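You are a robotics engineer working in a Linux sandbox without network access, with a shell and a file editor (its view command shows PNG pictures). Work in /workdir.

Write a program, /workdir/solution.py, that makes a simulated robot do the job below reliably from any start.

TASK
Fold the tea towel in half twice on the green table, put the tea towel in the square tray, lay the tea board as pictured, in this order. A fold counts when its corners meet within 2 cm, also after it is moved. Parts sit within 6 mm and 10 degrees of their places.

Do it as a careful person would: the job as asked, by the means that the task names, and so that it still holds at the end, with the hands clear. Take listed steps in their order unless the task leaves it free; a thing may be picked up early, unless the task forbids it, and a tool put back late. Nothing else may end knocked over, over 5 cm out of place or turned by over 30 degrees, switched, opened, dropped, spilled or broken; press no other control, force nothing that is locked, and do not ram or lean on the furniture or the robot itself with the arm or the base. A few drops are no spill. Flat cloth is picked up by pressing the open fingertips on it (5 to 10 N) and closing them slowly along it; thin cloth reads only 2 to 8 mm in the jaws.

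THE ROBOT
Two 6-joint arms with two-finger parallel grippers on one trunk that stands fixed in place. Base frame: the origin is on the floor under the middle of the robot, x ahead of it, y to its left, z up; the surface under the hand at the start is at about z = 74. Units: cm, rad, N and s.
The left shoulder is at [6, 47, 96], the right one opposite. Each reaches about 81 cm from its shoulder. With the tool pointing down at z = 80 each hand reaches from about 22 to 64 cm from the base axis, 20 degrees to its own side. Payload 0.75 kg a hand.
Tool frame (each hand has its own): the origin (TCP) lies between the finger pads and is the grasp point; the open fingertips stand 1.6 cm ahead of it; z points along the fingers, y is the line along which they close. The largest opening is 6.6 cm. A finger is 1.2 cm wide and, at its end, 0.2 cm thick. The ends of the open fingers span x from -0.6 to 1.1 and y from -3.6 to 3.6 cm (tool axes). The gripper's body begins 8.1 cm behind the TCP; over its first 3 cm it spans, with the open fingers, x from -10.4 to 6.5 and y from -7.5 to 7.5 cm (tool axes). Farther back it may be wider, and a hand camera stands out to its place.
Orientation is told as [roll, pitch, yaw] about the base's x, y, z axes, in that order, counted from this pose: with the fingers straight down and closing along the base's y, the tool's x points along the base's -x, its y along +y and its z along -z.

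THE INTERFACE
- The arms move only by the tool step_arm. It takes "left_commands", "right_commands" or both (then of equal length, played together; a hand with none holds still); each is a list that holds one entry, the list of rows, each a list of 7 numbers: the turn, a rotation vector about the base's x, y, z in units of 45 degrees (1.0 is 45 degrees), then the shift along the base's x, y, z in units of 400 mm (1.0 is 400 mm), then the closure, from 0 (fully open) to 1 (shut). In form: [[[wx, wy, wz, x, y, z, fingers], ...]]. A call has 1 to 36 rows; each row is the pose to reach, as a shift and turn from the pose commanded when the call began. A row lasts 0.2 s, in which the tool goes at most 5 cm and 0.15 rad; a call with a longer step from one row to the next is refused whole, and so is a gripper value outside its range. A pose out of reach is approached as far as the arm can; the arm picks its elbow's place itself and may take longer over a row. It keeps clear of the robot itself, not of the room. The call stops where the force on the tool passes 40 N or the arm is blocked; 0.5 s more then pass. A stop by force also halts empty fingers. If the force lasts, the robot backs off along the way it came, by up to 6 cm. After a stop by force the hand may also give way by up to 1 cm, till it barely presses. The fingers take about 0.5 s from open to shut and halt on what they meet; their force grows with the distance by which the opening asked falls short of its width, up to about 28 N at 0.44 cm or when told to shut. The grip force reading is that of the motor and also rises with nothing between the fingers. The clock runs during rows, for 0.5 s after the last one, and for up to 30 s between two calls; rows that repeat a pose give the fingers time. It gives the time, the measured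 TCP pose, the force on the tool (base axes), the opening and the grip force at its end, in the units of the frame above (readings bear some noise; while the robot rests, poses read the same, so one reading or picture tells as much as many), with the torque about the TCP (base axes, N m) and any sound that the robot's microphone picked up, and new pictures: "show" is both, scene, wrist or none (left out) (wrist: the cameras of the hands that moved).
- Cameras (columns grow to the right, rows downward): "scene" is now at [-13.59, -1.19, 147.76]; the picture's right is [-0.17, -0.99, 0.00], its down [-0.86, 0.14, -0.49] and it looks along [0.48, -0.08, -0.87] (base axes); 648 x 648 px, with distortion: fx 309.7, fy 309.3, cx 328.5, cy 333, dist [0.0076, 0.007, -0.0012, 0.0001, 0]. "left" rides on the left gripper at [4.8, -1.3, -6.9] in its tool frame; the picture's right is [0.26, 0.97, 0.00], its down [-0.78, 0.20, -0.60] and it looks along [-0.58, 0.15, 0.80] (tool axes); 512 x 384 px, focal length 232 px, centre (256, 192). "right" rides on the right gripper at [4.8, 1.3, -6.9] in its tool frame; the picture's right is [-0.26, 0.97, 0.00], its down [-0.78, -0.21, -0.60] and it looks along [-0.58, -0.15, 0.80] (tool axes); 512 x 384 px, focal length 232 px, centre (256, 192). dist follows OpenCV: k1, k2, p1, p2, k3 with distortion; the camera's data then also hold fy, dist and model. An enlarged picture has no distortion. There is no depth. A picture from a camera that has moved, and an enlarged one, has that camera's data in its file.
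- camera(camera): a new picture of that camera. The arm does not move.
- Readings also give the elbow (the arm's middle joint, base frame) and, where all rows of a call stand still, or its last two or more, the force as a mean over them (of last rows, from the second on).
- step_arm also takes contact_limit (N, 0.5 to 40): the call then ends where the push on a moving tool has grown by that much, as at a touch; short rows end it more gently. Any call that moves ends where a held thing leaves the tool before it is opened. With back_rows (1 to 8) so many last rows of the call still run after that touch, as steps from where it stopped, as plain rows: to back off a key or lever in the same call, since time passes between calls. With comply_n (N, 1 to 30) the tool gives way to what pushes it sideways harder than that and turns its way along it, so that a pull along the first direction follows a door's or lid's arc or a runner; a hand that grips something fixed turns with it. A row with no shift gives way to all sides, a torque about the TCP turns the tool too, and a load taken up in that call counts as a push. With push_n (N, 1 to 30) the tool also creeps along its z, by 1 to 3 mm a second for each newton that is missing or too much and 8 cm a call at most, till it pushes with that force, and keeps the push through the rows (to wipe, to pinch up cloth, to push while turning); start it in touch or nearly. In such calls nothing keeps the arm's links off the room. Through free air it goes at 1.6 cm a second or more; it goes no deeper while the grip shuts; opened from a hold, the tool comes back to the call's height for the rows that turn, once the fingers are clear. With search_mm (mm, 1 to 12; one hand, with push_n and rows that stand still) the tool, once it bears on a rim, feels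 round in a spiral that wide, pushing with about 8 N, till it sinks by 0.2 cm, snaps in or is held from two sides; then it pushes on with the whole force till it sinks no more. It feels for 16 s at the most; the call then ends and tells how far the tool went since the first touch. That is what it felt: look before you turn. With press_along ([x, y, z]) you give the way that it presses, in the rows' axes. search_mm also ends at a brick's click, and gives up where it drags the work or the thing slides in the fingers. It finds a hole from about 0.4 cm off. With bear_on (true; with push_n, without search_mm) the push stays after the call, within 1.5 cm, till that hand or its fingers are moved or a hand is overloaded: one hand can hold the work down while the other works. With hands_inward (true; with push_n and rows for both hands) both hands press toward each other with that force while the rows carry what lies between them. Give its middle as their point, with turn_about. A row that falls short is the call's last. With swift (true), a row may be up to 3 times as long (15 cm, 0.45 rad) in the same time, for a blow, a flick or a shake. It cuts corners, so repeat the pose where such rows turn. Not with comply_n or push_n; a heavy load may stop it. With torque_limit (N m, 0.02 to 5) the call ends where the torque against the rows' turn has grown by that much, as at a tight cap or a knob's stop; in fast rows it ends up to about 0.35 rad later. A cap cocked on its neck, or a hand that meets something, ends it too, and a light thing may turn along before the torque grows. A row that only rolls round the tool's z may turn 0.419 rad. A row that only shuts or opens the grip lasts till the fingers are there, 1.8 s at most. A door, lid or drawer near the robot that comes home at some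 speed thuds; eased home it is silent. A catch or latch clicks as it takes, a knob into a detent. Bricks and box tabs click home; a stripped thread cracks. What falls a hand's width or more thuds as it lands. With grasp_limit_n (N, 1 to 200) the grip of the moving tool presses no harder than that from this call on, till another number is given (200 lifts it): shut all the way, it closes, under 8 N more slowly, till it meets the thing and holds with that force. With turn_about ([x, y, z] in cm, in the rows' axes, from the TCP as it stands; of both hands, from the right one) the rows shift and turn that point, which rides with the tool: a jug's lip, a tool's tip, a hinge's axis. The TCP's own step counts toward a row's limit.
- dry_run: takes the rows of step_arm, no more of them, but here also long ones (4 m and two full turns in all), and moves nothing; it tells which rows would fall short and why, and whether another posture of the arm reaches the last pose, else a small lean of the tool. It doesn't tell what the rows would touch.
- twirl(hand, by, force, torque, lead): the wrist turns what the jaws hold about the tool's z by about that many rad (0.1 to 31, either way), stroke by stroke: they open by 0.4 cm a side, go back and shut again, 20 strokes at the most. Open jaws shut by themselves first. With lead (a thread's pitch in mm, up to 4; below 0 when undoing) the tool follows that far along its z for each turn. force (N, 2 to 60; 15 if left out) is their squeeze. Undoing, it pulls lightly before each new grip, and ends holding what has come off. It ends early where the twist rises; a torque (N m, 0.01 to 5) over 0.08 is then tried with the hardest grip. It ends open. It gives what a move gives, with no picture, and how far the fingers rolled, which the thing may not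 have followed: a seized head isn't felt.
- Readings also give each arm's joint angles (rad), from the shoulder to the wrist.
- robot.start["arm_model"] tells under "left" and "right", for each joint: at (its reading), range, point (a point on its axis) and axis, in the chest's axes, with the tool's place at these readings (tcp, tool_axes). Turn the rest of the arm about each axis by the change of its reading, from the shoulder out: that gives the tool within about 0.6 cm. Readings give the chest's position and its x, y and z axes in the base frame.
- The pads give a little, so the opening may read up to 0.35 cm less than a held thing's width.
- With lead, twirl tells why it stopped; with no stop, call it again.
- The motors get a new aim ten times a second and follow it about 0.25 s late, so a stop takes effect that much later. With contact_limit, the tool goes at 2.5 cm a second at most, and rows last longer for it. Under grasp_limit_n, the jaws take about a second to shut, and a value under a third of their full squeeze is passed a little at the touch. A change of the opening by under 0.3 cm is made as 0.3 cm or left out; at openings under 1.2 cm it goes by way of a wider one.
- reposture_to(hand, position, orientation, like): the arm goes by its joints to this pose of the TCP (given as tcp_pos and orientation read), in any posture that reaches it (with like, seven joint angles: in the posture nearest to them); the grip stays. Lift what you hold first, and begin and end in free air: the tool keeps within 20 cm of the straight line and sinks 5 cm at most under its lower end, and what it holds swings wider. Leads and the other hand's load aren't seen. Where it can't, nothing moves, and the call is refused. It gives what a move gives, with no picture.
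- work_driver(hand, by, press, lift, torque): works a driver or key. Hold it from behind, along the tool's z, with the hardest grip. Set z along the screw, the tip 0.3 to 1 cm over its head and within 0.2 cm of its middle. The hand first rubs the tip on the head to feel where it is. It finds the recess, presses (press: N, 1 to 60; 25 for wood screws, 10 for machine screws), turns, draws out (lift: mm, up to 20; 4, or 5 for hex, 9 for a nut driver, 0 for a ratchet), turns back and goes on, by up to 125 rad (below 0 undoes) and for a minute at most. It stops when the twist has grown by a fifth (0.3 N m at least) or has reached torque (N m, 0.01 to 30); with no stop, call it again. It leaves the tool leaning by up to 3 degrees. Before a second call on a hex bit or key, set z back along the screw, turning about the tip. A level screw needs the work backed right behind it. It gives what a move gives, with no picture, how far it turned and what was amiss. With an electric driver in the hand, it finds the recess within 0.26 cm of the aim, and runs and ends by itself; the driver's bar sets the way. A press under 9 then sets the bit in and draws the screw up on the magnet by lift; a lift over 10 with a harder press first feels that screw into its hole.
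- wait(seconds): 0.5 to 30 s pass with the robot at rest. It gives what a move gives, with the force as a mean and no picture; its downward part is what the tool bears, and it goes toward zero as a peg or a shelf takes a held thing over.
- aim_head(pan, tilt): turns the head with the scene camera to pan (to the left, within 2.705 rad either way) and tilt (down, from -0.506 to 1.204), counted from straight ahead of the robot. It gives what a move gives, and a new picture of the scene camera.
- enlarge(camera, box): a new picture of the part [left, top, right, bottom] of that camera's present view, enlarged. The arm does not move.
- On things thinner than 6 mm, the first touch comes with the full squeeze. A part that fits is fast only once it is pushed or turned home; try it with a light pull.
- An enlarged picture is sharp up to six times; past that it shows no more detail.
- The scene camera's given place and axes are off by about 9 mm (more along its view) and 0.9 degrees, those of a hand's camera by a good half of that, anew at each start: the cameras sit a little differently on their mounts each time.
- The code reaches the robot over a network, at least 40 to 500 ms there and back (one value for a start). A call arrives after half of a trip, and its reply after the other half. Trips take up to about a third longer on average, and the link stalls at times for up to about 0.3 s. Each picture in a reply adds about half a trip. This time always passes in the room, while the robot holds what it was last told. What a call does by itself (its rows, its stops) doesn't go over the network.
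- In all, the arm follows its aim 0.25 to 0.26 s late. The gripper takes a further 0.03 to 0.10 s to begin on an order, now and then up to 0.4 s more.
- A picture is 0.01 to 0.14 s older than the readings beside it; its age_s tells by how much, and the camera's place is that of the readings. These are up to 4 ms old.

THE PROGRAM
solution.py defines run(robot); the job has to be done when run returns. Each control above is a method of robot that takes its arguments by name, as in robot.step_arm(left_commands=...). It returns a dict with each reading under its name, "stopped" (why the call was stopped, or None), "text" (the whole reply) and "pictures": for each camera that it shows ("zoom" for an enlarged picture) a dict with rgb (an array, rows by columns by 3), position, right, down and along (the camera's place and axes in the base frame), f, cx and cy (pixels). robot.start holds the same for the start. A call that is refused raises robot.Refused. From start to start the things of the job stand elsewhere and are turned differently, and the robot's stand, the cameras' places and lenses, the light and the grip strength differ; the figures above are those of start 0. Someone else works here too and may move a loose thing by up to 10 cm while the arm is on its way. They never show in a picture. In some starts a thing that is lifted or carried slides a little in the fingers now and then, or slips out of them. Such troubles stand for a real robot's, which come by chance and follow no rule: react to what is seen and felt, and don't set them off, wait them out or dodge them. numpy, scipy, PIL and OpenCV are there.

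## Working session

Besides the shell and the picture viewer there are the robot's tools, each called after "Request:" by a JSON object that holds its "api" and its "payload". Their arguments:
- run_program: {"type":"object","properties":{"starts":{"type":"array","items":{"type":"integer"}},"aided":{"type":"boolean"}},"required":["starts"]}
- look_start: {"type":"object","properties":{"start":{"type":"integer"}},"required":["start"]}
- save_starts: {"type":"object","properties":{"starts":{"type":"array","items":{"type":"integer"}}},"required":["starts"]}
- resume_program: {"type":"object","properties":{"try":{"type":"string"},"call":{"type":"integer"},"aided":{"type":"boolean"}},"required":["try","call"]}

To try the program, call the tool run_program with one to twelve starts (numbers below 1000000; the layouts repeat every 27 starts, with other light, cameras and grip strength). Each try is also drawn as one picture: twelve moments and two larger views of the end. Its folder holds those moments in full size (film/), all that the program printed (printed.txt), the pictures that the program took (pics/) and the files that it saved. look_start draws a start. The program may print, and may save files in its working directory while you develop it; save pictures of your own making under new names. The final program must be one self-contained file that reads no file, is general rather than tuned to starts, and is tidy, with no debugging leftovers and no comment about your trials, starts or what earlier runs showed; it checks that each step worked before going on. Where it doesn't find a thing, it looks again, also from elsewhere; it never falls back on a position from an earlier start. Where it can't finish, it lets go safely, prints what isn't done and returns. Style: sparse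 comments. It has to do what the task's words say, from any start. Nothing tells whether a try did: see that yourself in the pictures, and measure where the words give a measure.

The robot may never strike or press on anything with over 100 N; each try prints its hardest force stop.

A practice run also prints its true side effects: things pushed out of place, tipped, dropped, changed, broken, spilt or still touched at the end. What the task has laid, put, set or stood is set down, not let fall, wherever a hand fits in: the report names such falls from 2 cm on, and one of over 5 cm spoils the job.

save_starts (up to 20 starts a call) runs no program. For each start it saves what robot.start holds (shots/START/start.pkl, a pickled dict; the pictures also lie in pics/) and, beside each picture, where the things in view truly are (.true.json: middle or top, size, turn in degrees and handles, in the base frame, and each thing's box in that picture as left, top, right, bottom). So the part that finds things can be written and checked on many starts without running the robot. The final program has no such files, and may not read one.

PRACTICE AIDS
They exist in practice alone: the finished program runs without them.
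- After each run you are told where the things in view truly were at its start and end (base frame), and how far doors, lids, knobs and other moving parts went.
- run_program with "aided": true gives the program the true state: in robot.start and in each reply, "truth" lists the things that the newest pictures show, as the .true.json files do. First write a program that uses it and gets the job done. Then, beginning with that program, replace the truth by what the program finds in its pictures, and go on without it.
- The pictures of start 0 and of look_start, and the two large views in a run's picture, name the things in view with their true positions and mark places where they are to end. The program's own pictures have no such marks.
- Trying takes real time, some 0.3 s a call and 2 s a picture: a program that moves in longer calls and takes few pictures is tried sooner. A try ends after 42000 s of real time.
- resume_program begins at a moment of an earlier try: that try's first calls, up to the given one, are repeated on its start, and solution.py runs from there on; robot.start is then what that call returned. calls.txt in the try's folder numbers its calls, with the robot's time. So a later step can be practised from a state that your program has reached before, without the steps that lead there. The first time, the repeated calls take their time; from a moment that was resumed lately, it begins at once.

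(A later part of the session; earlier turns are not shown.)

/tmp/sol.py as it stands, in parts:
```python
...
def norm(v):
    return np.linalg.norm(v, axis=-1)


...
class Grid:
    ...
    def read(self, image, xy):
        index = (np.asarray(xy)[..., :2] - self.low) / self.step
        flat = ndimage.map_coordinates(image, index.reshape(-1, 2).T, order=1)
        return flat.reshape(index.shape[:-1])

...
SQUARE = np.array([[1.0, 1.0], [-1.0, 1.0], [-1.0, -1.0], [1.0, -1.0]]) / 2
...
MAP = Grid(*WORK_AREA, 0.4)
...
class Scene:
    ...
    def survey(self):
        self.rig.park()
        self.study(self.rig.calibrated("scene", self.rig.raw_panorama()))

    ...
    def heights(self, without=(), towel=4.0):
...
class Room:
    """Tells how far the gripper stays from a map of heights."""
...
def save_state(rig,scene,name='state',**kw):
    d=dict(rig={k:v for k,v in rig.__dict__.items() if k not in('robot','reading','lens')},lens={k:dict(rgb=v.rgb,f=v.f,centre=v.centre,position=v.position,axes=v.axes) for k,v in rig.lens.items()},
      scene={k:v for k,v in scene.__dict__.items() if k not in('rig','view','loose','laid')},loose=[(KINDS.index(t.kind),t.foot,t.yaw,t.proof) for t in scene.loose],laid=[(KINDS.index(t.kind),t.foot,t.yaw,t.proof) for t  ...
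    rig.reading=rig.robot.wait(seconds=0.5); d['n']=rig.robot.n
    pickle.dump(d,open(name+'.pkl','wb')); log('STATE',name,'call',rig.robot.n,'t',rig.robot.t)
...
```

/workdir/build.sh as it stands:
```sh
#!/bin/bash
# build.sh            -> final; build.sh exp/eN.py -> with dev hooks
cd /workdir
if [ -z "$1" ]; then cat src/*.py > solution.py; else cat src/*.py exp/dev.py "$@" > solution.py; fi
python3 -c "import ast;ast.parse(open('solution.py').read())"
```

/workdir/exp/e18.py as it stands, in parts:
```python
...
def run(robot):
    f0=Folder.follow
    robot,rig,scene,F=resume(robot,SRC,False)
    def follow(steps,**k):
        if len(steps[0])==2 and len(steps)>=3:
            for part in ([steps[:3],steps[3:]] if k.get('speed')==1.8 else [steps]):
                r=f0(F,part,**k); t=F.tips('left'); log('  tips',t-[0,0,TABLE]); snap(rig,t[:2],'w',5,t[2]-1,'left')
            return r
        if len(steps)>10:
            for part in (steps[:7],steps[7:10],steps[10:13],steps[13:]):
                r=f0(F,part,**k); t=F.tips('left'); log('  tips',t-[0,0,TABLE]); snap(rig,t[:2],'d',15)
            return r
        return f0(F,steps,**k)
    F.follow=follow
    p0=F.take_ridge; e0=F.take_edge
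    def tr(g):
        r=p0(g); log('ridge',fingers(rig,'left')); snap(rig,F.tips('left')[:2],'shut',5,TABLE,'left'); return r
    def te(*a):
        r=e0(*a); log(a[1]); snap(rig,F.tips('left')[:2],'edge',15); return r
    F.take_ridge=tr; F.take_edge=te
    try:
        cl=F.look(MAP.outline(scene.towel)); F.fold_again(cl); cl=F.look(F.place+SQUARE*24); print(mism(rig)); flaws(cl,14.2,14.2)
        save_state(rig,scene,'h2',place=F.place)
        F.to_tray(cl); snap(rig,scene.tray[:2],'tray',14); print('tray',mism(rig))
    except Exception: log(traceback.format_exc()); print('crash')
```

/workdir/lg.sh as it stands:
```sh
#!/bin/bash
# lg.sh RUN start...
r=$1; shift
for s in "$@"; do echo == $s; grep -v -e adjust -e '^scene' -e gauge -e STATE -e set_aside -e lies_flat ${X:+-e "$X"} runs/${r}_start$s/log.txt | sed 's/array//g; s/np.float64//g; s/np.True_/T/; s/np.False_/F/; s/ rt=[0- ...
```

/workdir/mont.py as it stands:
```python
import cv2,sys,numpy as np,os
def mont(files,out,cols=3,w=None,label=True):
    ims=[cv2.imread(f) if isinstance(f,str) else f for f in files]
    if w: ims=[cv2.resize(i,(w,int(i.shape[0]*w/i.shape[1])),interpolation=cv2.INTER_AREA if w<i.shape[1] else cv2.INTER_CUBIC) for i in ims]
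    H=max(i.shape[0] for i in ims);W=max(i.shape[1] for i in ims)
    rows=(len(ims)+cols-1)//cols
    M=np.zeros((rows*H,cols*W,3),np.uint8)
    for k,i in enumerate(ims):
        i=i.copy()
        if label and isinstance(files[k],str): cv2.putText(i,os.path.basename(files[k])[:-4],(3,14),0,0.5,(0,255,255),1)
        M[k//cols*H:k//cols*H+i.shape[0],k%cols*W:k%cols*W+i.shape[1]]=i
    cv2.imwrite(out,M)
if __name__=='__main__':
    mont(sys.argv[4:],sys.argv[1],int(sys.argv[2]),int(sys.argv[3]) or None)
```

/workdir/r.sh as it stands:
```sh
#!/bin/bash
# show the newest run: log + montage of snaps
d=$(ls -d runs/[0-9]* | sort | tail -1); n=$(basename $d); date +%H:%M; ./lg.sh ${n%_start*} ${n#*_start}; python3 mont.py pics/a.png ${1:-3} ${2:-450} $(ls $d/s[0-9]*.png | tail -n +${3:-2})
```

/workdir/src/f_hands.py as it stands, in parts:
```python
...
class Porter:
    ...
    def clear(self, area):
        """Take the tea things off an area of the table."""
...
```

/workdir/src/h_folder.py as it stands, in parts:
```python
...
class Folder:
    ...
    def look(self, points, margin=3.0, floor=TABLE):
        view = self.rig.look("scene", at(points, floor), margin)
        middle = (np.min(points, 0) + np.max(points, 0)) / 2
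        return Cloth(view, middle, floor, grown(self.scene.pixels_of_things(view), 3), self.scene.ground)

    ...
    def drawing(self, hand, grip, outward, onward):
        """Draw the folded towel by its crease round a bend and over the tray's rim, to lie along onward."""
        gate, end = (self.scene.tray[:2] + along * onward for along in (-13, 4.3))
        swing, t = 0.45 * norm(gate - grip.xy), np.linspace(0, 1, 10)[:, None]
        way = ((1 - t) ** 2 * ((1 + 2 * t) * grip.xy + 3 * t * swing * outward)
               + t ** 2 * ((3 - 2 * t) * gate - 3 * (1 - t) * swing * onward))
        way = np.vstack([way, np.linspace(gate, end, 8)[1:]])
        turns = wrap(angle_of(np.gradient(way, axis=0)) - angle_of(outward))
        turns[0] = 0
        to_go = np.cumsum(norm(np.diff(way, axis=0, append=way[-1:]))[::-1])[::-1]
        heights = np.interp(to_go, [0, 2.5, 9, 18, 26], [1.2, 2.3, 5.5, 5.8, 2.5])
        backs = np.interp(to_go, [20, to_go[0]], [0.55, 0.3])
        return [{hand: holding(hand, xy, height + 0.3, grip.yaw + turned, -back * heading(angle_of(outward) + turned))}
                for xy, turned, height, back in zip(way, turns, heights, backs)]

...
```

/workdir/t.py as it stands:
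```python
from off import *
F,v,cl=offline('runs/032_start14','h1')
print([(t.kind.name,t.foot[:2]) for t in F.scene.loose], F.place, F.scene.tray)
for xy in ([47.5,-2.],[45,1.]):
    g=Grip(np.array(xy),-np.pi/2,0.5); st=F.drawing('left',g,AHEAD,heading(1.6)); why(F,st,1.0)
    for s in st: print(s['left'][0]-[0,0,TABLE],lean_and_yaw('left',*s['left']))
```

```bash
cd /workdir && python3 - <<'E'
s=open('src/h_folder.py').read()
s=s.replace("backs = np.interp(to_go, [20, to_go[0]], [0.55, 0.3])","backs = np.interp(to_go, [0, 9, 20, to_go[0]], [0.35, 0.55, 0.55, 0.3])")
open('src/h_folder.py','w').write(s)
s=open('exp/e18.py').read()
s=s.replace("""        save_state(rig,scene,'h2',place=F.place)
""","""        scene.survey(); F.porter.clear(norm(MAP.xy-[60,11])<9); F.room=Room(scene.heights(towel=0)); cl=F.look(F.place+SQUARE*24)
        save_state(rig,scene,'h2',place=F.place)
""")
open('exp/e18.py','w').write(s)
E
./build.sh && python3 t.py | grep -E 'strain|spare'; cat src/f_hands.py; ./build.sh exp/t3.py exp/e18.py
```

```text
  strain [0.5, 0.5, 0.5, 0.5, 0.5, 0.6, 0.5, 0.5, 0.0, 0.0, 0.0, 0.0, 0.0, 0.0, 0.0, 0.0, 0.0]
  spare [16.3, 12.7, 9.5, 5.5, 3.5, 1.9, 1.1, 0.7, 0.7, 1.4, 2.8, 4.2, 5.9, 6.7, 5.1, 3.5, 1.9]
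  strain [0.5, 0.5, 0.5, 0.6, 0.6, 0.6, 0.6, 0.6, 0.1, 0.0, 0.0, 0.0, 0.0, 0.0, 0.0, 0.0, 0.0]
  spare [17.1, 13.9, 11.1, 7.1, 3.9, 1.9, 0.7, -0.1, 0.7, 0.9, 2.8, 4.2, 5.9, 6.7, 5.1, 3.5, 1.9]


# ---------------------------------------------------------------- moving the tea things

CRUISE = TABLE + 13.5
LOOK_BACK = 6.5


def other(hand):
    return HANDS[1 - HANDS.index(hand)]


class Porter:
    """Picks up the tea things and sets them down."""

    def __init__(self, rig, scene):
        self.rig, self.scene = rig, scene

    def options(self, thing, place, room=None):
        """Grasp costs for a thing as if it stood at a place."""
        under = [laid for laid in self.scene.laid if norm((laid.foot - place.foot)[:2]) < 1.5]
        room = room or Room(self.scene.heights([thing, *under]))
        return {hand: grasp_costs(hand, place, room) for hand in HANDS}

    def free_spots(self, thing, cost, count):
        """The best places for a thing on the bare table, by a map of costs."""
        span = thing.kind.span
        gap = MAP.distance_to(self.scene.heights([thing]) > TABLE) - span
        cost = cost + 4 * np.maximum(2.6 - gap, 0) ** 2
        cost[(gap < 1.4) | (MAP.distance_to(~self.scene.ground) < thing.kind.radius + 2.8)] = np.inf
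        for _ in range(count):
            if cost.min() == np.inf:
                return
            xy = MAP.peak(-cost)
            yield Thing(thing.kind, at(xy, TABLE), thing.yaw)
            cost[norm(MAP.xy - xy) < 3.5] = np.inf

    def stepping_stones(self, thing, taking, setting):
        """Stops on the table on the way to a place, each with the cost of the whole way and the plan to get there."""
        room = Room(self.scene.heights([thing]))
        takers = [hand for hand in HANDS if np.isfinite(taking[hand]).any()]
        if not takers:
            return
        far = [np.min([norm(MAP.xy - SHOULDER[hand][:2]) for hand in hands], 0) for hands in (takers, ["right"])]
        cost = sum(np.abs(np.clip(reach, 40, 54) - reach) for reach in far) + 0.05 * norm(MAP.xy - thing.foot[:2])
        for spot in self.free_spots(thing, cost, 10):
            there = self.options(thing, spot, room)
            for steps in range(0, len(YAWS), 2) if thing.kind is POT else [0]:
                turned = {hand: np.roll(costs, -steps, 1) for hand, costs in there.items()}
                first, second = best_plan(thing.kind, taking, turned), best_plan(thing.kind, turned, setting)
                stop = Thing(thing.kind, spot.foot, spot.yaw + YAWS[steps])
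                yield first.cost + second.cost + 0.03 * norm(spot.foot - thing.foot) + 1.0, stop, first

    def workable(self, thing, place, plan):
        return plan.cost < np.inf and all(strain(plan.hand, position, axes) < 1.1
                                          for position, axes, _ in carry_route(self.scene, thing, place, plan))

    def next_leg(self, thing, place):
        """Where a thing goes next on its way to a place, and by which plan; None if there is no way."""
        taking, setting = self.options(thing, thing), self.options(thing, place)
        direct = best_plan(thing.kind, taking, setting)
        if direct.cost < 3.5 and self.workable(thing, place, direct):
            return place, direct
        legs = [(direct.cost, place, direct), *self.stepping_stones(thing, taking, setting)]
        for cost, stop, plan in sorted(legs, key=lambda leg: leg[0])[:60]:
            if cost < np.inf and self.workable(thing, stop, plan):
                return stop, plan
        return None

    def fly(self, hand, position, axes, opening):
        """Bring an empty hand to a pose from above, with the other hand out of the way."""
        rig = self.rig
        if norm(rig.position(other(hand)) - PARK[other(hand)]) > 5:
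            rig.park([other(hand)])
        here, top = rig.position(hand), max(CRUISE, position[2] + 1.5)
        way = [(at(here, top), None, None)] if here[2] < top - 1 else []
        rig.move({hand: way + [(at(position, top), axes, opening), (position, None, None)]})

    def observe(self, hand, thing):
        """A thing as the hand's camera sees it near where it should be, or None."""
        kind = thing.kind
        view = self.rig.look(hand, thing.foot + kind.rims[0][1] * UP, kind.span + 1.5)
        foot, proof = fit_rims(view, kind, thing.foot, 1.2)
        return Thing(kind, foot, pot_yaw(view, foot) if kind is POT else 0.0, proof) if proof > 0.55 else None

    def approach(self, hand, position, axes, back, entry, tolerance):
        """Come to a pose against the direction back, lined up before the last stretch, the entry."""
        rig = self.rig
        for attempt in range(3):
            for gap in (1.3, 0.7, 0.3):
                if rig.go(hand, position + (entry + gap) * back, axes, rows=2, speed=2.0):
                    return False
                error = rig.position(hand) - position - (entry + gap) * back
                lined_up = norm(np.cross(error, back)) < tolerance * (1 + attempt / 2 + (gap < 0.5) / 2)
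                if lined_up and gap < 1 and abs(error @ back) < 0.25:
                    break
            if lined_up:
                break
            rig.go(hand, position + (entry + 2.2) * back, axes)
        else:
            return False
        for gap in (entry / 2, 0.0) if entry > 2 else (0.0,):
            if rig.go(hand, position + gap * back, axes, rows=2, speed=0.7):
                return False
        if (rig.position(hand) - position) @ back > 0.15:
            rig.go(hand, position, axes)
        return abs((rig.position(hand) - position) @ back) < 0.45

    def let_go(self, hand, kind):
        position, axes = self.rig.pose(hand)
        self.rig.move({hand: [(None, None, kind.jaws(0.6))] * 2 + [
            (position - 2 * axes[:, 2], None, None), (position - LOOK_BACK * axes[:, 2], None, kind.jaws())]}, rows=2)

    def holds(self, hand, kind):
        return -0.75 < self.rig.opening(hand) - kind.width < 0.45

    def take(self, thing, plan):
        rig, hand, kind = self.rig, plan.hand, thing.kind
        yaw = thing.yaw + plan.taking
        position, axes = grasp_pose(thing, plan.lean, yaw)
        self.fly(hand, position - LOOK_BACK * axes[:, 2], axes, kind.jaws())
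        seen = self.observe(hand, thing)
        if seen is None:
            return False
        thing.foot = seen.foot
        position, axes = grasp_pose(thing, plan.lean, yaw)
        entry = kind.height - kind.grip + kind.depth + kind.radius * np.sin(plan.lean) / 2
        if self.approach(hand, position, axes, -axes[:, 2], entry, 0.2):
            rig.move({hand: [(None, None, kind.width + 1.0 if kind is POT else 0.0)] * 2}, grasp_limit_n=20)
            if self.holds(hand, kind):
                return True
        self.let_go(hand, kind)
        return False

    def in_hand(self, hand, kind, foot):
        """Where a held thing's foot really is, given where it should be."""
        view = self.rig.look(hand, foot + kind.rims[0][1] * UP, kind.rims[0][0] + 1.0)
        seen, proof = fit_rims(view, kind, foot, 0.7)
        return seen if proof > 0.4 else foot

    def carry(self, thing, place, plan):
        """Take a thing to a place. Tells whether it was seen there in the end; the scene is kept up to date."""
        rig, hand, kind = self.rig, plan.hand, thing.kind
        if not self.take(thing, plan):
            return False
        position, axes = rig.pose(hand)
        offset = axes.T @ (thing.foot - position) * [1, 0, 1]
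        seated = place.foot[2] > TABLE
        entry, drop = kind.sink * seated, 0.6 * (kind is INFUSER and seated)
        route = carry_route(self.scene, thing, place, plan)
        goal, axes = grasp_pose(place, plan.lean, place.yaw + plan.setting)
        hover = goal + (entry + 2.2) * UP
        route += [(at(hover, max(hover[2] + 0.8, route[-1][0][2])), None, None), (hover, None, None)]
        done = not rig.move({hand: route[:1] + route}, speed=3.4) and self.holds(hand, kind)
        if done:
            if seated:
                position, held = rig.pose(hand)
                offset = held.T @ (self.in_hand(hand, kind, position + held @ offset) - position)
            goal = place.foot + drop * UP - axes @ offset
            done = self.approach(hand, goal, axes, UP, entry - drop, 0.12 if seated else 0.6)
        self.let_go(hand, kind)
        seen = self.observe(hand, place) if done else None
        if seen is not None:
            thing.foot, thing.yaw = seen.foot, seen.yaw
        return seen is not None

    def bring(self, thing, place):
        """Carry a thing to a place, by stops on the table if need be."""
        for _ in range(4):
            leg = self.next_leg(thing, place)
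            if leg is None or not self.carry(thing, *leg):
                return False
            if leg[0] is place:
                return True
        return False

    def ease(self, thing):
        return min(costs.min() for costs in self.options(thing, thing).values())

    def set_aside(self, thing, keep_out):
        """Move a thing to a free spot of the table outside an area."""
        taking, room = self.options(thing, thing), Room(self.scene.heights([thing]))
        takers = [hand for hand in HANDS if np.isfinite(taking[hand]).any()]
        if not takers:
            return False
        reach = np.min([norm(MAP.xy - SHOULDER[hand][:2]) for hand in takers], 0)
        margin = MAP.distance_to(keep_out) - thing.kind.span
        cost = np.abs(np.clip(reach, 28, 56) - reach) + 0.05 * norm(MAP.xy - thing.foot[:2]) + np.maximum(4 - margin, 0)
        legs = []
        for rank, spot in enumerate(self.free_spots(thing, np.where(margin > 0.5, cost, np.inf), 10)):
            plan = best_plan(thing.kind, taking, self.options(thing, spot, room))
            legs.append((plan.cost + 0.3 * rank, spot, plan))
        for _, spot, plan in sorted(legs, key=lambda leg: leg[0]):
            if self.workable(thing, spot, plan):
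                return self.carry(thing, spot, plan)
        return False

    def make_way(self, thing):
        """Move the nearest neighbour that can be taken away from a thing that cannot."""
        for neighbour in sorted(self.scene.loose, key=lambda near: norm(near.foot - thing.foot))[1:4]:
            if self.ease(neighbour) < np.inf:
                return self.set_aside(neighbour, norm(MAP.xy - thing.foot[:2]) < 13)
        return False

    def clear(self, area):
        """Take the tea things off an area of the table."""
        for _ in range(16):
            gap = MAP.distance_to(area)
            inside = [thing for thing in self.scene.loose if gap[MAP.index(thing.foot)] < thing.kind.span - 0.3]
            if not inside:
                return
            thing = min(inside, key=self.ease)
            if self.ease(thing) < np.inf:
                self.set_aside(thing, area)
            elif not self.make_way(thing):
                return
            self.scene.survey()

    def search(self):
        """Look over the table with the hands' cameras for things that the head does not see."""
        for hand, side in (("right", -1), ("left", 1)):
            for x, y in ((30, 22), (30, 52), (48, 50), (48, 20), (36, 0)):
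                if not any(self.scene.missing(kind) for kind in KINDS):
                    return
                position = np.array([x, side * y, TABLE + 27])
                self.fly(hand, position, facing(position, at([x + 18, side * y], TABLE), 0.65, 0.0), JAW)
                view = self.rig.calibrated(hand, self.rig.raw_look(hand, position - 27 * UP, 60))
                self.scene.spot(view, [x - 5, side * y - 22], [x + 38, side * y + 22])

    def lay(self, kind, place_now):
        """Put a thing of a kind in its place on the board, and see that it sits there."""
        scene = self.scene
        for _ in range(7):
            scene.survey()
            if not any(thing.kind is kind for thing in scene.loose):
                self.search()
            place = place_now()
            choice = [(self.ease(thing) + 0.03 * norm(thing.foot - place.foot), thing)
                      for thing in scene.loose if thing.kind is kind]
            if not choice:
                continue
            cost, thing = min(choice, key=lambda entry: entry[0])
            if cost == np.inf:
                self.make_way(thing)
                continue
            for slack in (1.0, 1.3, 1.6):
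                if not self.bring(thing, place):
                    break
                if norm((thing.foot - place.foot)[:2]) < 0.25 * slack and abs(wrap(thing.yaw - place.yaw)) < 0.08 * slack:
                    scene.loose.remove(thing)
                    scene.laid.append(thing)
                    return thing
        raise Trouble(f"a {kind.name} could not be put in its place")

    def lay_board(self):
        scene = self.scene
        rings = sorted(STAND_RINGS, key=lambda ring: -norm(on_board(scene.board, ring) - SHOULDER["right"][:2]))
        stands = [self.lay(STAND, lambda: Thing(STAND, at(on_board(scene.board, ring), DECK))) for ring in rings]
        for stand in stands:
            self.lay(CUP, lambda: Thing(CUP, stand.foot + 0.8 * UP))
        pot = self.lay(POT, lambda: Thing(POT, at(on_board(scene.board, POT_RING), DECK), scene.board[2]))
        self.lay(INFUSER, lambda: Thing(INFUSER, pot.foot + 2.25 * UP))
        self.lay(LID, lambda: Thing(LID, pot.foot + 5.3 * UP))
```

Request:
{"api": "resume_program", "payload": {"try": "032_start14", "call": 166, "aided": true}}

```text
start 14: the program ran to its end; ended at 419 s after 65 calls; force stops 0; side effects: none; picture: runs/052_start14/film.png
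truly, at the start (base frame, cm): tea towel middle [50.2, -4.2, 75.9], its own corners [[45.4, 4.7, 74.1], [46.4, -7.1, 74.1], [57.8, -11.8, 74.1], [59.2, 6.2, 74.1]], 34% lying open; green table top [58.8, 25.0, 74.0], turned 90.0 degrees; basket top [56.6, 32.5, 74.5], turned -88.0 degrees; bamboo tea board middle [43.8, -33.5, 75.1], turned -90.0 degrees; cup stand middle [32.3, 32.2, 74.6], turned -50.0 degrees; celadon cup middle [33.9, 41.7, 76.0], turned 36.0 degrees; cup stand middle [35.4, 7.7, 74.6], turned -57.0 degrees; celadon cup middle [41.1, 33.1, 76.0], turned -87.0 degrees; cup stand middle [28.7, 20.9, 74.6], turned -93.0 degrees; celadon cup middle [50.2, 12.7, 76.0], turned 129.0 degrees; small clay pot middle [72.6, -35.0, 76.8], turned 148.0 degrees; steel infuser middle [64.6, 11.3, 75.8], turned 162.0 degrees; clay lid middle [51.5, -14.4, 75.5], turned 83.0 degrees; square tray middle [56.6, 32.5, 75.5], turned -88.0 degrees; thumb nut middle [35.8, 48.0, 74.5], turned -90.0 degrees; circuit board middle [43.8, 50.5, 75.0], turned -90.0 degrees
truly, at the end (base frame, cm): tea towel middle [55.2, 32.5, 75.0], its own corners [[46.6, 28.0, 76.1], [47.1, 27.8, 75.2], [46.6, 29.4, 75.9], [46.7, 30.6, 75.5]], 27% lying open; green table top [58.8, 25.0, 74.0], turned 90.0 degrees; basket top [56.6, 32.5, 74.5], turned -88.0 degrees; bamboo tea board middle [43.8, -33.5, 75.1], turned -90.0 degrees; cup stand middle [32.3, 32.2, 74.6], turned -50.0 degrees; celadon cup middle [33.9, 41.7, 76.0], turned 36.0 degrees; cup stand middle [36.4, 23.7, 74.6], turned -47.0 degrees; celadon cup middle [41.1, 33.1, 76.0], turned -87.0 degrees; cup stand middle [28.7, 20.9, 74.6], turned -93.0 degrees; celadon cup middle [41.6, 40.5, 76.0], turned 129.0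 degrees; small clay pot middle [72.6, -35.0, 76.8], turned 148.0 degrees; steel infuser middle [46.2, 16.3, 75.8], turned 102.0 degrees; clay lid middle [63.5, -40.7, 75.5], turned 54.0 degrees; thumb nut middle [30.8, 48.0, 74.5], turned -90.0 degrees; thumb nut middle [35.8, 48.0, 74.5], turned -90.0 degrees; thumb nut middle [30.8, 53.0, 74.5], turned -90.0 degrees
[0.6, 0.8, 0.9, 2.4, 2.8, 3.2]
tray [1.0, 1.3, 1.4, 1.8, 2.7, 2.8]
```

```bash
cd /workdir && ./r.sh 4 400 2
```

```text
08:21
== 14
#167 t=309.9 SNAP [[26.4, 6.2, 0.1], [55.0, 6.0, 0.1], [55.0, 6.4, 0.2], [26.5, 6.3, 0.2]] top 75.0
#172 t=325.8 pinch True [('right', ([40.96, -4.39]), 90, 32, 'tip-aim', ([0.29, 0.06, 0.42]), 0.52)]
ridge [[41.44, 3.51, 1.16], [41.04, 3.5, 1.16]]
#178 t=337.5 SNAP shut [[29.8, 5.2, 74.1], [52.2, 4.8, 74.1], [51.1, 5.9, 74.2], [30.2, 5.3, 74.2]] open 0.4 top 79.3 jaws [0.4, 0.5]
 tips [26.79 3.07 15.27]
#181 t=342.4 SNAP w [[25.3, 5.3, 77.3], [27.6, 4.9, 77.3], [28.1, 6.5, 79.1], [24.8, 5.1, 78.1]] open 0.08 top 92.1 jaws [0.4, 0.5]
 tips [40.13 2.86 6.6 ]
#183 t=345.4 SNAP w [[31.2, 5.9, 74.3], [31.8, 4.9, 74.1], [34.5, 6.8, 74.2], [31.4, 5.8, 74.5]] open 0.2 top 83.4 jaws [0.4, 0.5]
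 tips [49.13 2.62 0.99]
#185 t=347.8 SNAP w [[37.7, 5.9, 74.3], [37.6, 5.1, 74.1], [40.3, 6.9, 74.6], [38.2, 5.7, 74.5]] open 0.24 top 77.7 jaws [0.4, 0.56]
#167-188 t=355.0 fold_again -> True
#189 t=355.0 SNAP [[37.8, 6.1, 0.3], [37.8, 5.3, 0.1], [40.4, 7.1, 0.3], [38.3, 5.9, 0.5]] top 76.4
 flaws (([ 1.17, 0.59, -0.07, 1.78]), (1.355035835356305), (1.621608407574056)) corners [[38.3, 7.6], [36.5, -7.6], [51.1, -9.9], [53.9, 4.0]]
#210 t=382.1 SNAP [[37.8, 6.1, 0.3], [37.8, 5.3, 0.1], [40.4, 7.1, 0.3], [38.3, 5.9, 0.5]] top 76.4
#211-217 t=400.8 take_edge left Grip(xy=([47.75, -1.83]), yaw=(-1.69318428916 [ 0.99 -0.12] -> True
Grip(xy=([47.75, -1.83]), yaw=(-1.6931842891669053), pitch=(0.7330382858376184), tilt=0.0)
#218 t=400.8 SNAP edge [[37.9, 6.1, 74.4], [37.9, 5.4, 74.1], [40.5, 7.1, 74.4], [40.2, 5.9, 74.9]] open 0.24 top 76.8 jaws [0.74, 6.41]
 tips [56.87 12.85 1.93]
#221 t=408.0 SNAP d [[44.6, 5.8, 74.6], [45.2, 5.6, 74.2], [44.6, 8.4, 74.4], [45.7, 8.2, 74.9]] open 0.24 top 79.8 jaws [0.31, 6.41]
 tips [57.05 22.09 6.05]
#223 t=409.8 SNAP d [[47.0, 14.9, 75.5], [46.8, 15.4, 74.1], [47.2, 16.8, 75.6], [46.8, 17.7, 75.6]] open 0.21 top 83.7 jaws [0.31, 6.41]
 tips [56.77 29.73 5.08]
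#225 t=411.9 SNAP d [[46.5, 20.5, 77.8], [47.1, 20.2, 77.4], [46.0, 21.9, 77.4], [46.6, 23.2, 77.8]] open 0.23 top 83.0 jaws [0.31, 6.41]
 tips [56.57 36.72 1.85]
#227 t=413.8 SNAP d [[45.9, 28.0, 76.1], [46.3, 27.7, 75.2], [45.9, 29.3, 75.9], [46.1, 30.6, 75.7]] open 0.24 top 79.9 jaws [0.31, 6.41]
#211-230 t=419.3 to_tray -> True
#231 t=419.3 SNAP tray [[45.9, 28.0, 76.1], [46.4, 27.8, 75.2], [45.9, 29.4, 75.9], [46.0, 30.6, 75.5]] open 0.27 top 77.2 jaws [6.55, 6.41]
```

View /workdir/pics/a.png

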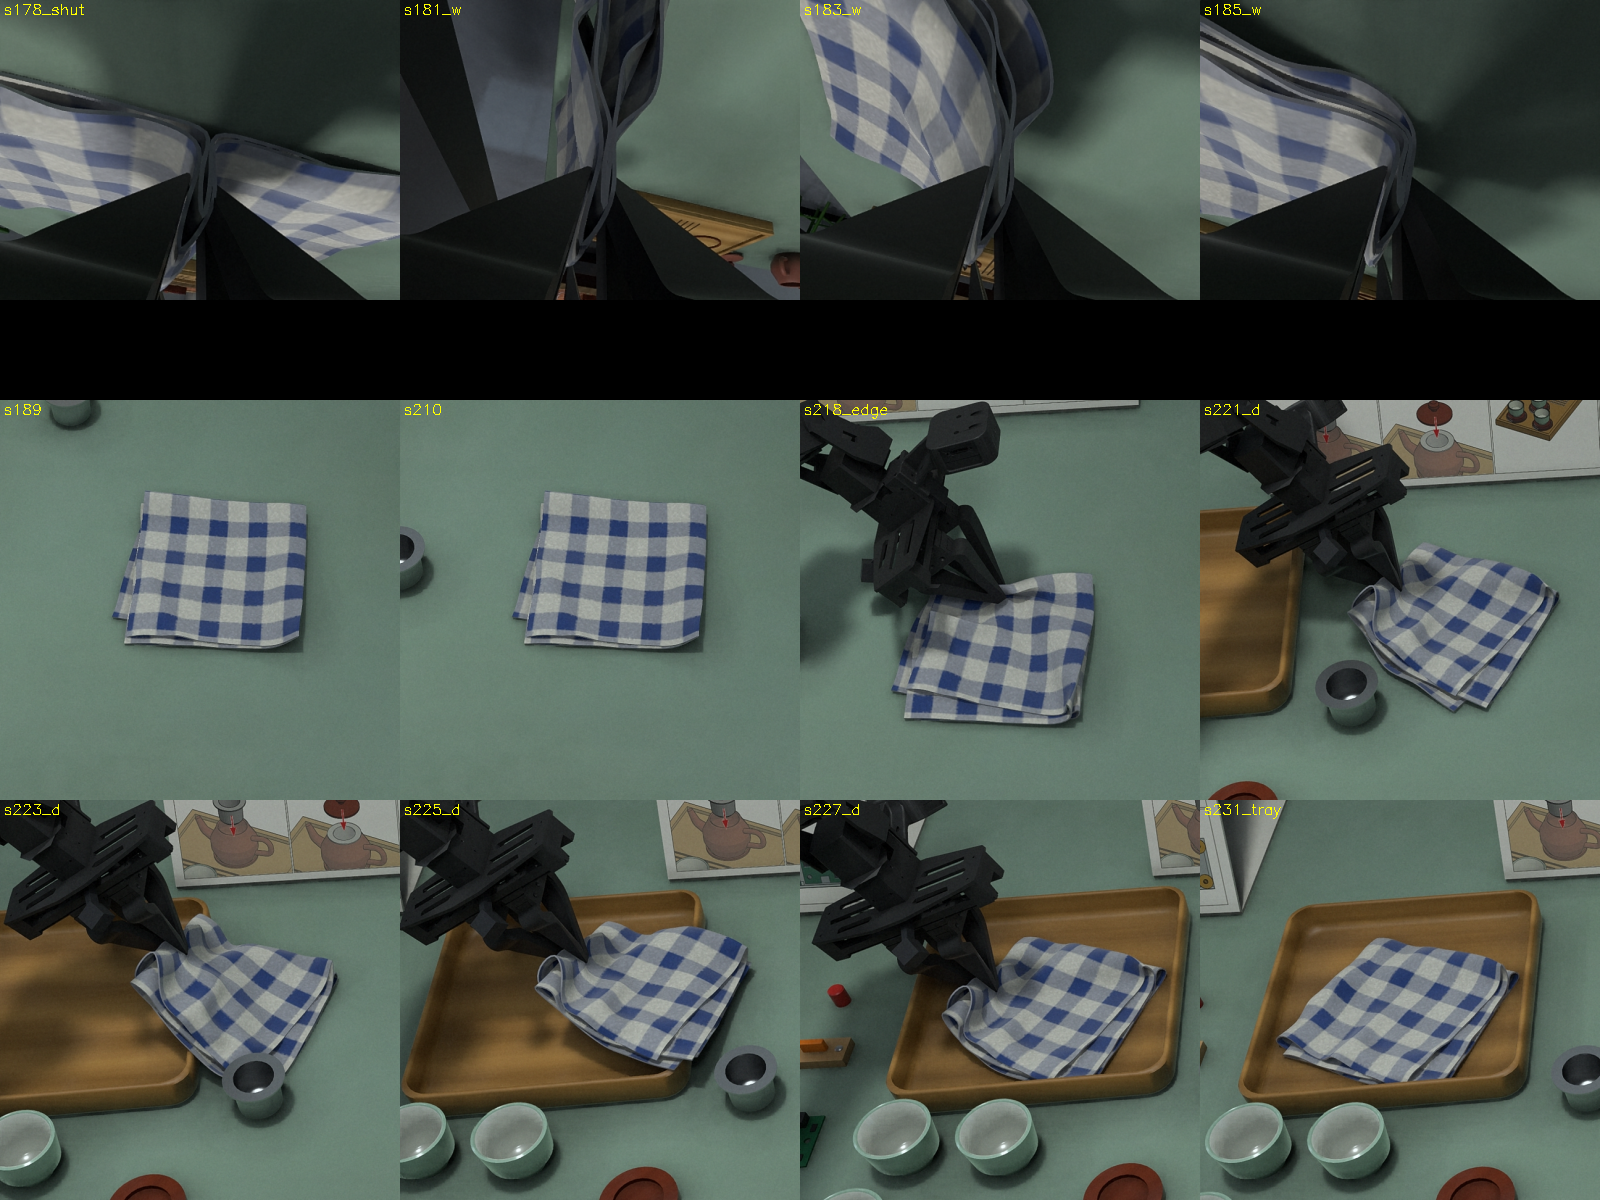

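```bash
cd /workdir && for r in 046 047 048 049 050 051; do echo "=== $r"; grep -E 'SNAP|tips' runs/${r}_start14/log.txt | cut -c1-190 | sed -E 's/ t=[0-9.]+ rt=[0-9]+//; s/np.float64//g' | head -14; done; cat exp/t8.py
```

```text
=== 046
#167 SNAP [[26.4, 6.2, 0.1], [55.0, 6.0, 0.1], [55.0, 6.4, 0.2], [26.5, 6.3, 0.2]] top 75.0
#174 SNAP exposed [[28.3, 4.6, 74.1], [53.0, 4.6, 74.1], [52.9, 4.9, 74.2], [28.4, 4.7, 74.2]] open 0.44 top 78.7 jaws [6.35, 0.32]
#175 SNAP [[28.3, 4.6, 0.1], [52.9, 4.6, 0.1], [52.9, 4.9, 0.2], [28.4, 4.7, 0.2]] top 78.7
#180 SNAP land [[28.4, 4.5, 74.1], [52.8, 4.4, 74.1], [52.7, 4.8, 74.2], [28.5, 4.6, 74.2]] open 0.43 top 78.9 jaws [3.69, 0.32]
#182 SNAP shut [[28.8, 4.6, 74.1], [51.9, 4.8, 74.1], [51.8, 5.1, 74.2], [28.9, 4.7, 74.2]] open 0.42 top 79.0 jaws [0.67, 0.32]
#184 SNAP up [[30.9, 6.6, 74.1], [51.6, 6.0, 74.1], [51.7, 6.4, 74.1], [31.2, 6.8, 74.2]] open 0.35 top 81.3 jaws [0.4, 0.32]
#186 SNAP hang [[28.3, 7.4, 78.6], [29.0, 7.0, 78.7], [29.5, 8.5, 79.5], [28.2, 7.6, 79.6]] open 0.1 top 92.7 jaws [0.4, 0.32]
#188 SNAP laid [[32.8, 7.0, 74.1], [35.8, 6.4, 74.5], [36.2, 8.5, 74.7], [33.0, 7.2, 74.2]] open 0.24 top 78.5 jaws [0.4, 0.32]
#192 SNAP done [[32.5, 7.0, 74.1], [35.6, 6.6, 74.5], [36.2, 8.5, 74.7], [32.6, 7.1, 74.3]] open 0.27 top 77.4 jaws [6.59, 6.35]
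=== 047
#167 SNAP [[26.4, 6.2, 0.1], [55.0, 6.0, 0.1], [55.0, 6.4, 0.2], [26.5, 6.3, 0.2]] top 75.0
#174 SNAP exposed [[28.2, 4.6, 74.1], [52.9, 4.6, 74.1], [52.9, 5.0, 74.2], [28.4, 4.7, 74.2]] open 0.44 top 78.6 jaws [6.35, 0.32]
#175 SNAP [[28.3, 4.6, 0.1], [52.9, 4.6, 0.1], [52.8, 5.0, 0.2], [28.4, 4.7, 0.2]] top 78.6
#180 SNAP land [[28.5, 4.6, 74.1], [52.6, 4.5, 74.1], [52.6, 4.9, 74.2], [28.7, 4.7, 74.2]] open 0.43 top 78.7 jaws [3.62, 0.32]
#182 SNAP shut [[29.6, 5.2, 74.1], [52.2, 4.7, 74.1], [51.5, 5.4, 74.1], [29.9, 5.3, 74.2]] open 0.41 top 78.8 jaws [0.43, 0.32]
#184 SNAP up [[29.8, 5.8, 74.1], [51.7, 5.9, 74.1], [51.1, 6.6, 74.1], [30.1, 6.0, 74.2]] open 0.37 top 79.6 jaws [0.41, 0.32]
#186 SNAP hang [[29.8, 6.6, 77.2], [30.9, 7.2, 77.4], [31.4, 7.4, 77.5], [29.3, 6.1, 77.6]] open 0.08 top 91.2 jaws [0.41, 0.32]
#188 SNAP laid [[32.7, 7.7, 74.1], [33.4, 6.8, 74.2], [33.7, 7.4, 74.1], [32.7, 7.4, 74.3]] open 0.24 top 77.7 jaws [0.41, 0.32]
#191 SNAP drawn [[35.3, 9.1, 74.2], [35.4, 8.2, 74.1], [35.9, 8.7, 74.1], [36.9, 9.4, 74.3]] open 0.28 top 76.0 jaws [2.03, 2.05]
#195 SNAP done [[35.4, 9.1, 74.2], [35.5, 8.3, 74.1], [36.0, 8.7, 74.1], [37.0, 9.5, 74.4]] open 0.28 top 76.0 jaws [6.61, 6.35]
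=== 048
#167 SNAP [[26.4, 6.2, 0.1], [55.0, 6.0, 0.1], [55.0, 6.4, 0.2], [26.5, 6.3, 0.2]] top 75.0
#174 SNAP [[27.8, 4.6, 0.1], [53.7, 4.4, 0.1], [53.7, 4.8, 0.2], [27.9, 4.7, 0.2]] top 78.1
#176 SNAP over [[27.8, 4.6, 74.1], [53.7, 4.4, 74.1], [53.6, 4.7, 74.2], [27.9, 4.7, 74.2]] open 0.45 top 78.2 jaws [3.85, 0.54]
#180 SNAP land [[27.9, 4.6, 74.1], [53.6, 4.3, 74.1], [53.5, 4.6, 74.2], [28.1, 4.7, 74.2]] open 0.44 top 78.3 jaws [3.58, 0.54]
#182 SNAP shut [[29.6, 5.6, 74.1], [52.2, 5.0, 74.1], [52.2, 5.3, 74.2], [29.8, 5.7, 74.2]] open 0.41 top 78.4 jaws [0.56, 0.54]
#184 SNAP up [[29.8, 6.0, 74.1], [51.7, 6.5, 74.1], [51.7, 6.8, 74.2], [30.0, 6.1, 74.2]] open 0.38 top 79.6 jaws [0.52, 0.54]
#186 SNAP hang [[28.2, 7.6, 77.0], [29.6, 7.5, 77.1], [30.3, 8.2, 78.0], [28.1, 7.0, 77.3]] open 0.07 top 91.4 jaws [0.52, 0.54]
#188 SNAP laid [[32.5, 7.9, 74.2], [32.9, 7.5, 74.1], [34.2, 8.3, 74.1], [32.6, 7.6, 74.4]] open 0.24 top 77.9 jaws [0.52, 0.52]
#192 SNAP done [[32.4, 7.9, 74.2], [32.8, 7.4, 74.1], [34.1, 8.2, 74.1], [32.5, 7.6, 74.4]] open 0.26 top 76.4 jaws [6.35, 6.37]
=== 049
#167 SNAP [[26.4, 6.2, 0.1], [55.0, 6.0, 0.1], [55.0, 6.4, 0.2], [26.5, 6.3, 0.2]] top 75.0
#174 SNAP f [[27.7, 4.7, 74.1], [53.2, 4.0, 74.1], [53.1, 4.4, 74.2], [27.9, 4.8, 74.2]] open 0.45 top 78.6 jaws [6.35, 0.54]
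#182 SNAP f [[29.2, 12.6, 76.8], [30.6, 12.7, 77.1], [31.0, 13.3, 78.0], [29.0, 12.1, 77.2]] open 0.07 top 91.3 jaws [0.56, 0.54]
#184 SNAP f [[32.8, 13.5, 74.2], [33.0, 12.9, 74.1], [35.2, 13.4, 74.1], [32.9, 13.2, 74.4]] open 0.24 top 77.9 jaws [0.56, 0.56]
#188 SNAP [[32.8, 13.5, 0.3], [33.0, 13.0, 0.1], [35.3, 13.5, 0.1], [32.9, 13.3, 0.4]] top 76.3
#195 SNAP edge [[32.4, 12.8, 74.3], [32.7, 12.4, 74.1], [34.9, 13.0, 74.1], [33.6, 12.4, 74.6]] open 0.25 top 76.0 jaws [0.94, 6.41]
#197 SNAP f [[38.4, 22.2, 74.1], [44.6, 20.3, 74.1], [42.5, 38.0, 80.2], [41.9, 36.3, 81.4]] open 0.18 top 94.9 jaws [0.86, 6.41]
#199 SNAP f [[40.3, 27.7, 75.4], [44.3, 20.3, 74.4], [48.7, 39.7, 74.9], [49.3, 37.3, 74.9]] open 0.35 top 78.7 jaws [0.86, 6.41]
#203 SNAP tray [[40.2, 27.7, 75.4], [44.3, 20.3, 74.3], [48.8, 39.7, 74.9], [49.4, 37.4, 74.9]] open 0.35 top 78.8 jaws [6.61, 6.41]
=== 050
#167 SNAP [[26.4, 6.2, 0.1], [55.0, 6.0, 0.1], [55.0, 6.4, 0.2], [26.5, 6.3, 0.2]] top 75.0
#174 SNAP f [[27.8, 4.8, 74.1], [53.0, 4.2, 74.1], [53.0, 4.5, 74.2], [27.9, 4.9, 74.2]] open 0.45 top 78.3 jaws [6.35, 0.34]
#182 SNAP f [[26.5, 9.4, 76.9], [27.9, 9.4, 77.2], [28.6, 10.2, 78.1], [26.2, 9.0, 77.2]] open 0.07 top 91.3 jaws [0.43, 0.34]
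#184 SNAP f [[29.4, 10.1, 74.1], [30.2, 9.9, 74.1], [32.6, 10.7, 74.1], [29.6, 10.0, 74.3]] open 0.24 top 77.5 jaws [0.43, 0.34]
#188 SNAP [[29.6, 10.3, 0.1], [30.3, 10.0, 0.1], [32.7, 10.8, 0.1], [29.7, 10.1, 0.3]] top 76.8
#195 SNAP edge [[31.0, 11.0, 74.2], [31.6, 10.7, 74.1], [34.0, 11.0, 74.2], [31.6, 10.7, 74.5]] open 0.22 top 77.6 jaws [0.38, 6.35]
#198 SNAP f [[42.3, 40.2, 85.9], [44.5, 40.1, 86.1], [47.1, 38.7, 86.7], [42.6, 38.8, 85.9]] open 0.1 top 98.4 jaws [0.32, 6.35]
#200 SNAP f [[50.2, 40.1, 74.8], [51.0, 39.7, 74.7], [54.4, 41.9, 75.3], [49.7, 38.7, 74.7]] open 0.22 top 79.4 jaws [0.32, 6.35]
#204 SNAP tray [[50.0, 40.1, 74.8], [50.6, 39.7, 74.7], [54.0, 42.1, 74.8], [49.5, 38.6, 74.7]] open 0.26 top 77.8 jaws [6.61, 6.35]
=== 051
#167 SNAP [[26.4, 6.2, 0.1], [55.0, 6.0, 0.1], [55.0, 6.4, 0.2], [26.5, 6.3, 0.2]] top 75.0
#179 SNAP shut [[29.7, 5.8, 74.1], [53.6, 2.9, 74.1], [53.5, 3.3, 74.2], [30.0, 5.9, 74.2]] open 0.42 top 78.8 jaws [0.83, 0.34]
  tips [26.66  8.39 14.66]
#182 SNAP w [[25.9, 7.7, 75.1], [27.2, 7.2, 75.1], [27.5, 8.5, 76.0], [26.3, 8.9, 77.2]] open 0.07 top 90.6 jaws [0.81, 0.34]
  tips [26.76  8.11 13.03]
#184 SNAP w [[26.9, 7.8, 74.1], [28.4, 7.1, 74.1], [28.8, 8.5, 74.4], [26.8, 8.8, 75.5]] open 0.08 top 88.8 jaws [0.81, 0.34]
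  tips [33.17  8.16  6.85]
#186 SNAP w [[28.2, 8.1, 74.1], [28.6, 6.7, 74.7], [28.7, 8.6, 74.8], [24.3, 9.6, 74.1]] open 0.21 top 82.8 jaws [0.81, 0.34]
  tips [37.27  8.07  2.86]
#188 SNAP w [[29.5, 8.0, 74.1], [28.6, 6.6, 74.7], [28.7, 8.6, 74.8], [26.0, 9.3, 74.1]] open 0.24 top 78.6 jaws [0.83, 0.34]
  tips [39.72  8.14  0.77]
#190 SNAP w [[29.7, 8.2, 74.1], [29.3, 6.9, 74.9], [29.5, 9.0, 74.8], [28.0, 9.4, 74.8]] open 0.25 top 76.7 jaws [0.83, 0.34]
  tips [41.1   8.15  0.56]
#192 SNAP w [[29.9, 8.3, 74.1], [30.4, 7.3, 74.9], [30.8, 9.5, 74.8], [29.4, 9.4, 74.7]] open 0.24 top 76.3 jaws [0.83, 0.38]
def h2x(F,cloth,d=2.6,lift=4.0,pull=1.3,w=3.7,wl=3.7,pl=.75,pr=.56,pl2=.58,inside=.7,end=44.,back=.3,slack=-.4,bias=0.,drop=.7,low=.8,wo=3.2):
    rig=F.rig; grips,across,ahead=mid_grips(cloth,edge=0,fold=d,bias=bias); R=grips['right']; R.pitch=pr; L=grips['left']; L.pitch=pl
    F.pinch({'right':R},w)
    def hold(g,h,xy,z,b=0.): return holding(h,xy,z,g.yaw,g.lean-b*ahead)
    rt=F.tips('right')[:2]
    F.follow([{'right':hold(R,'right',rt,2)},{'right':hold(R,'right',rt+pull*across,lift)}],speed=1.5)
    cl=F.look(cloth.corners); near=cl.outline[(np.abs((cl.outline-L.xy)@ahead)<2)&(np.abs((cl.outline-L.xy)@across)<5)]
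    off=np.median((near-L.xy)@across); log('hem moved',off); L.xy=L.xy+(off+inside)*across
    log('gap',hand_gap({'left':L.pose(),'right':rig.pose('right')}))
    F.hover({'left':L},wl); snap(rig,L.xy,'over',5,TABLE+1,'left'); F.press({'left':L},6); snap(rig,L.xy,'land',4,TABLE+1,'left')
    rig.move({'left': [(None, None, 0.0)]},rows=6, push_n=6, grasp_limit_n=200, **PRESSING); snap(rig,L.xy,'shut',4,TABLE+1,'left')
    lt=F.tips('left')[:2]-max(off,pull)*across+slack*across; log('lt',lt,rt); e=end-rt[0]; lt=lt+((rt-lt)@ahead)*ahead; c=(lt+rt)/2; L.pitch=pl2
    def step(a,z,b=0.): return {'left':hold(L,'left',lt+a*ahead,max(z-drop,min(z,low)),b),'right':hold(R,'right',rt+a*ahead,z,b)}
    F.follow([step(0,4.5)],speed=1.5); snap(rig,c,'up',12); log('span',F.span(),norm(lt-rt))
    F.follow([step(0,10),step(0,16),step(e-14.5,16),step(e-14.5,16),step(e-14.5,16)],speed=2.5); snap(rig,c+(e-13)*ahead,'hang',12,TABLE+8)
    st=[step(e+a,z,b*back) for a,z,b in ((-14.5,13.5,0),(-7.5,7.5,.4),(-3,3.5,.8),(0,1.7,1),(0.1,low,1))]; log('strain',[round(strain('left',*s['left']),2) for s in st],[round(hand_gap(s),1) for s in st])
    F.follow(st,speed=1.5); snap(rig,c+(e-5)*ahead,'laid',12); log([fingers(rig,h) for h in HANDS])
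    F.release(HANDS,wo,wo/2*ahead); snap(rig,c+(e-5)*ahead,'done',11)
```

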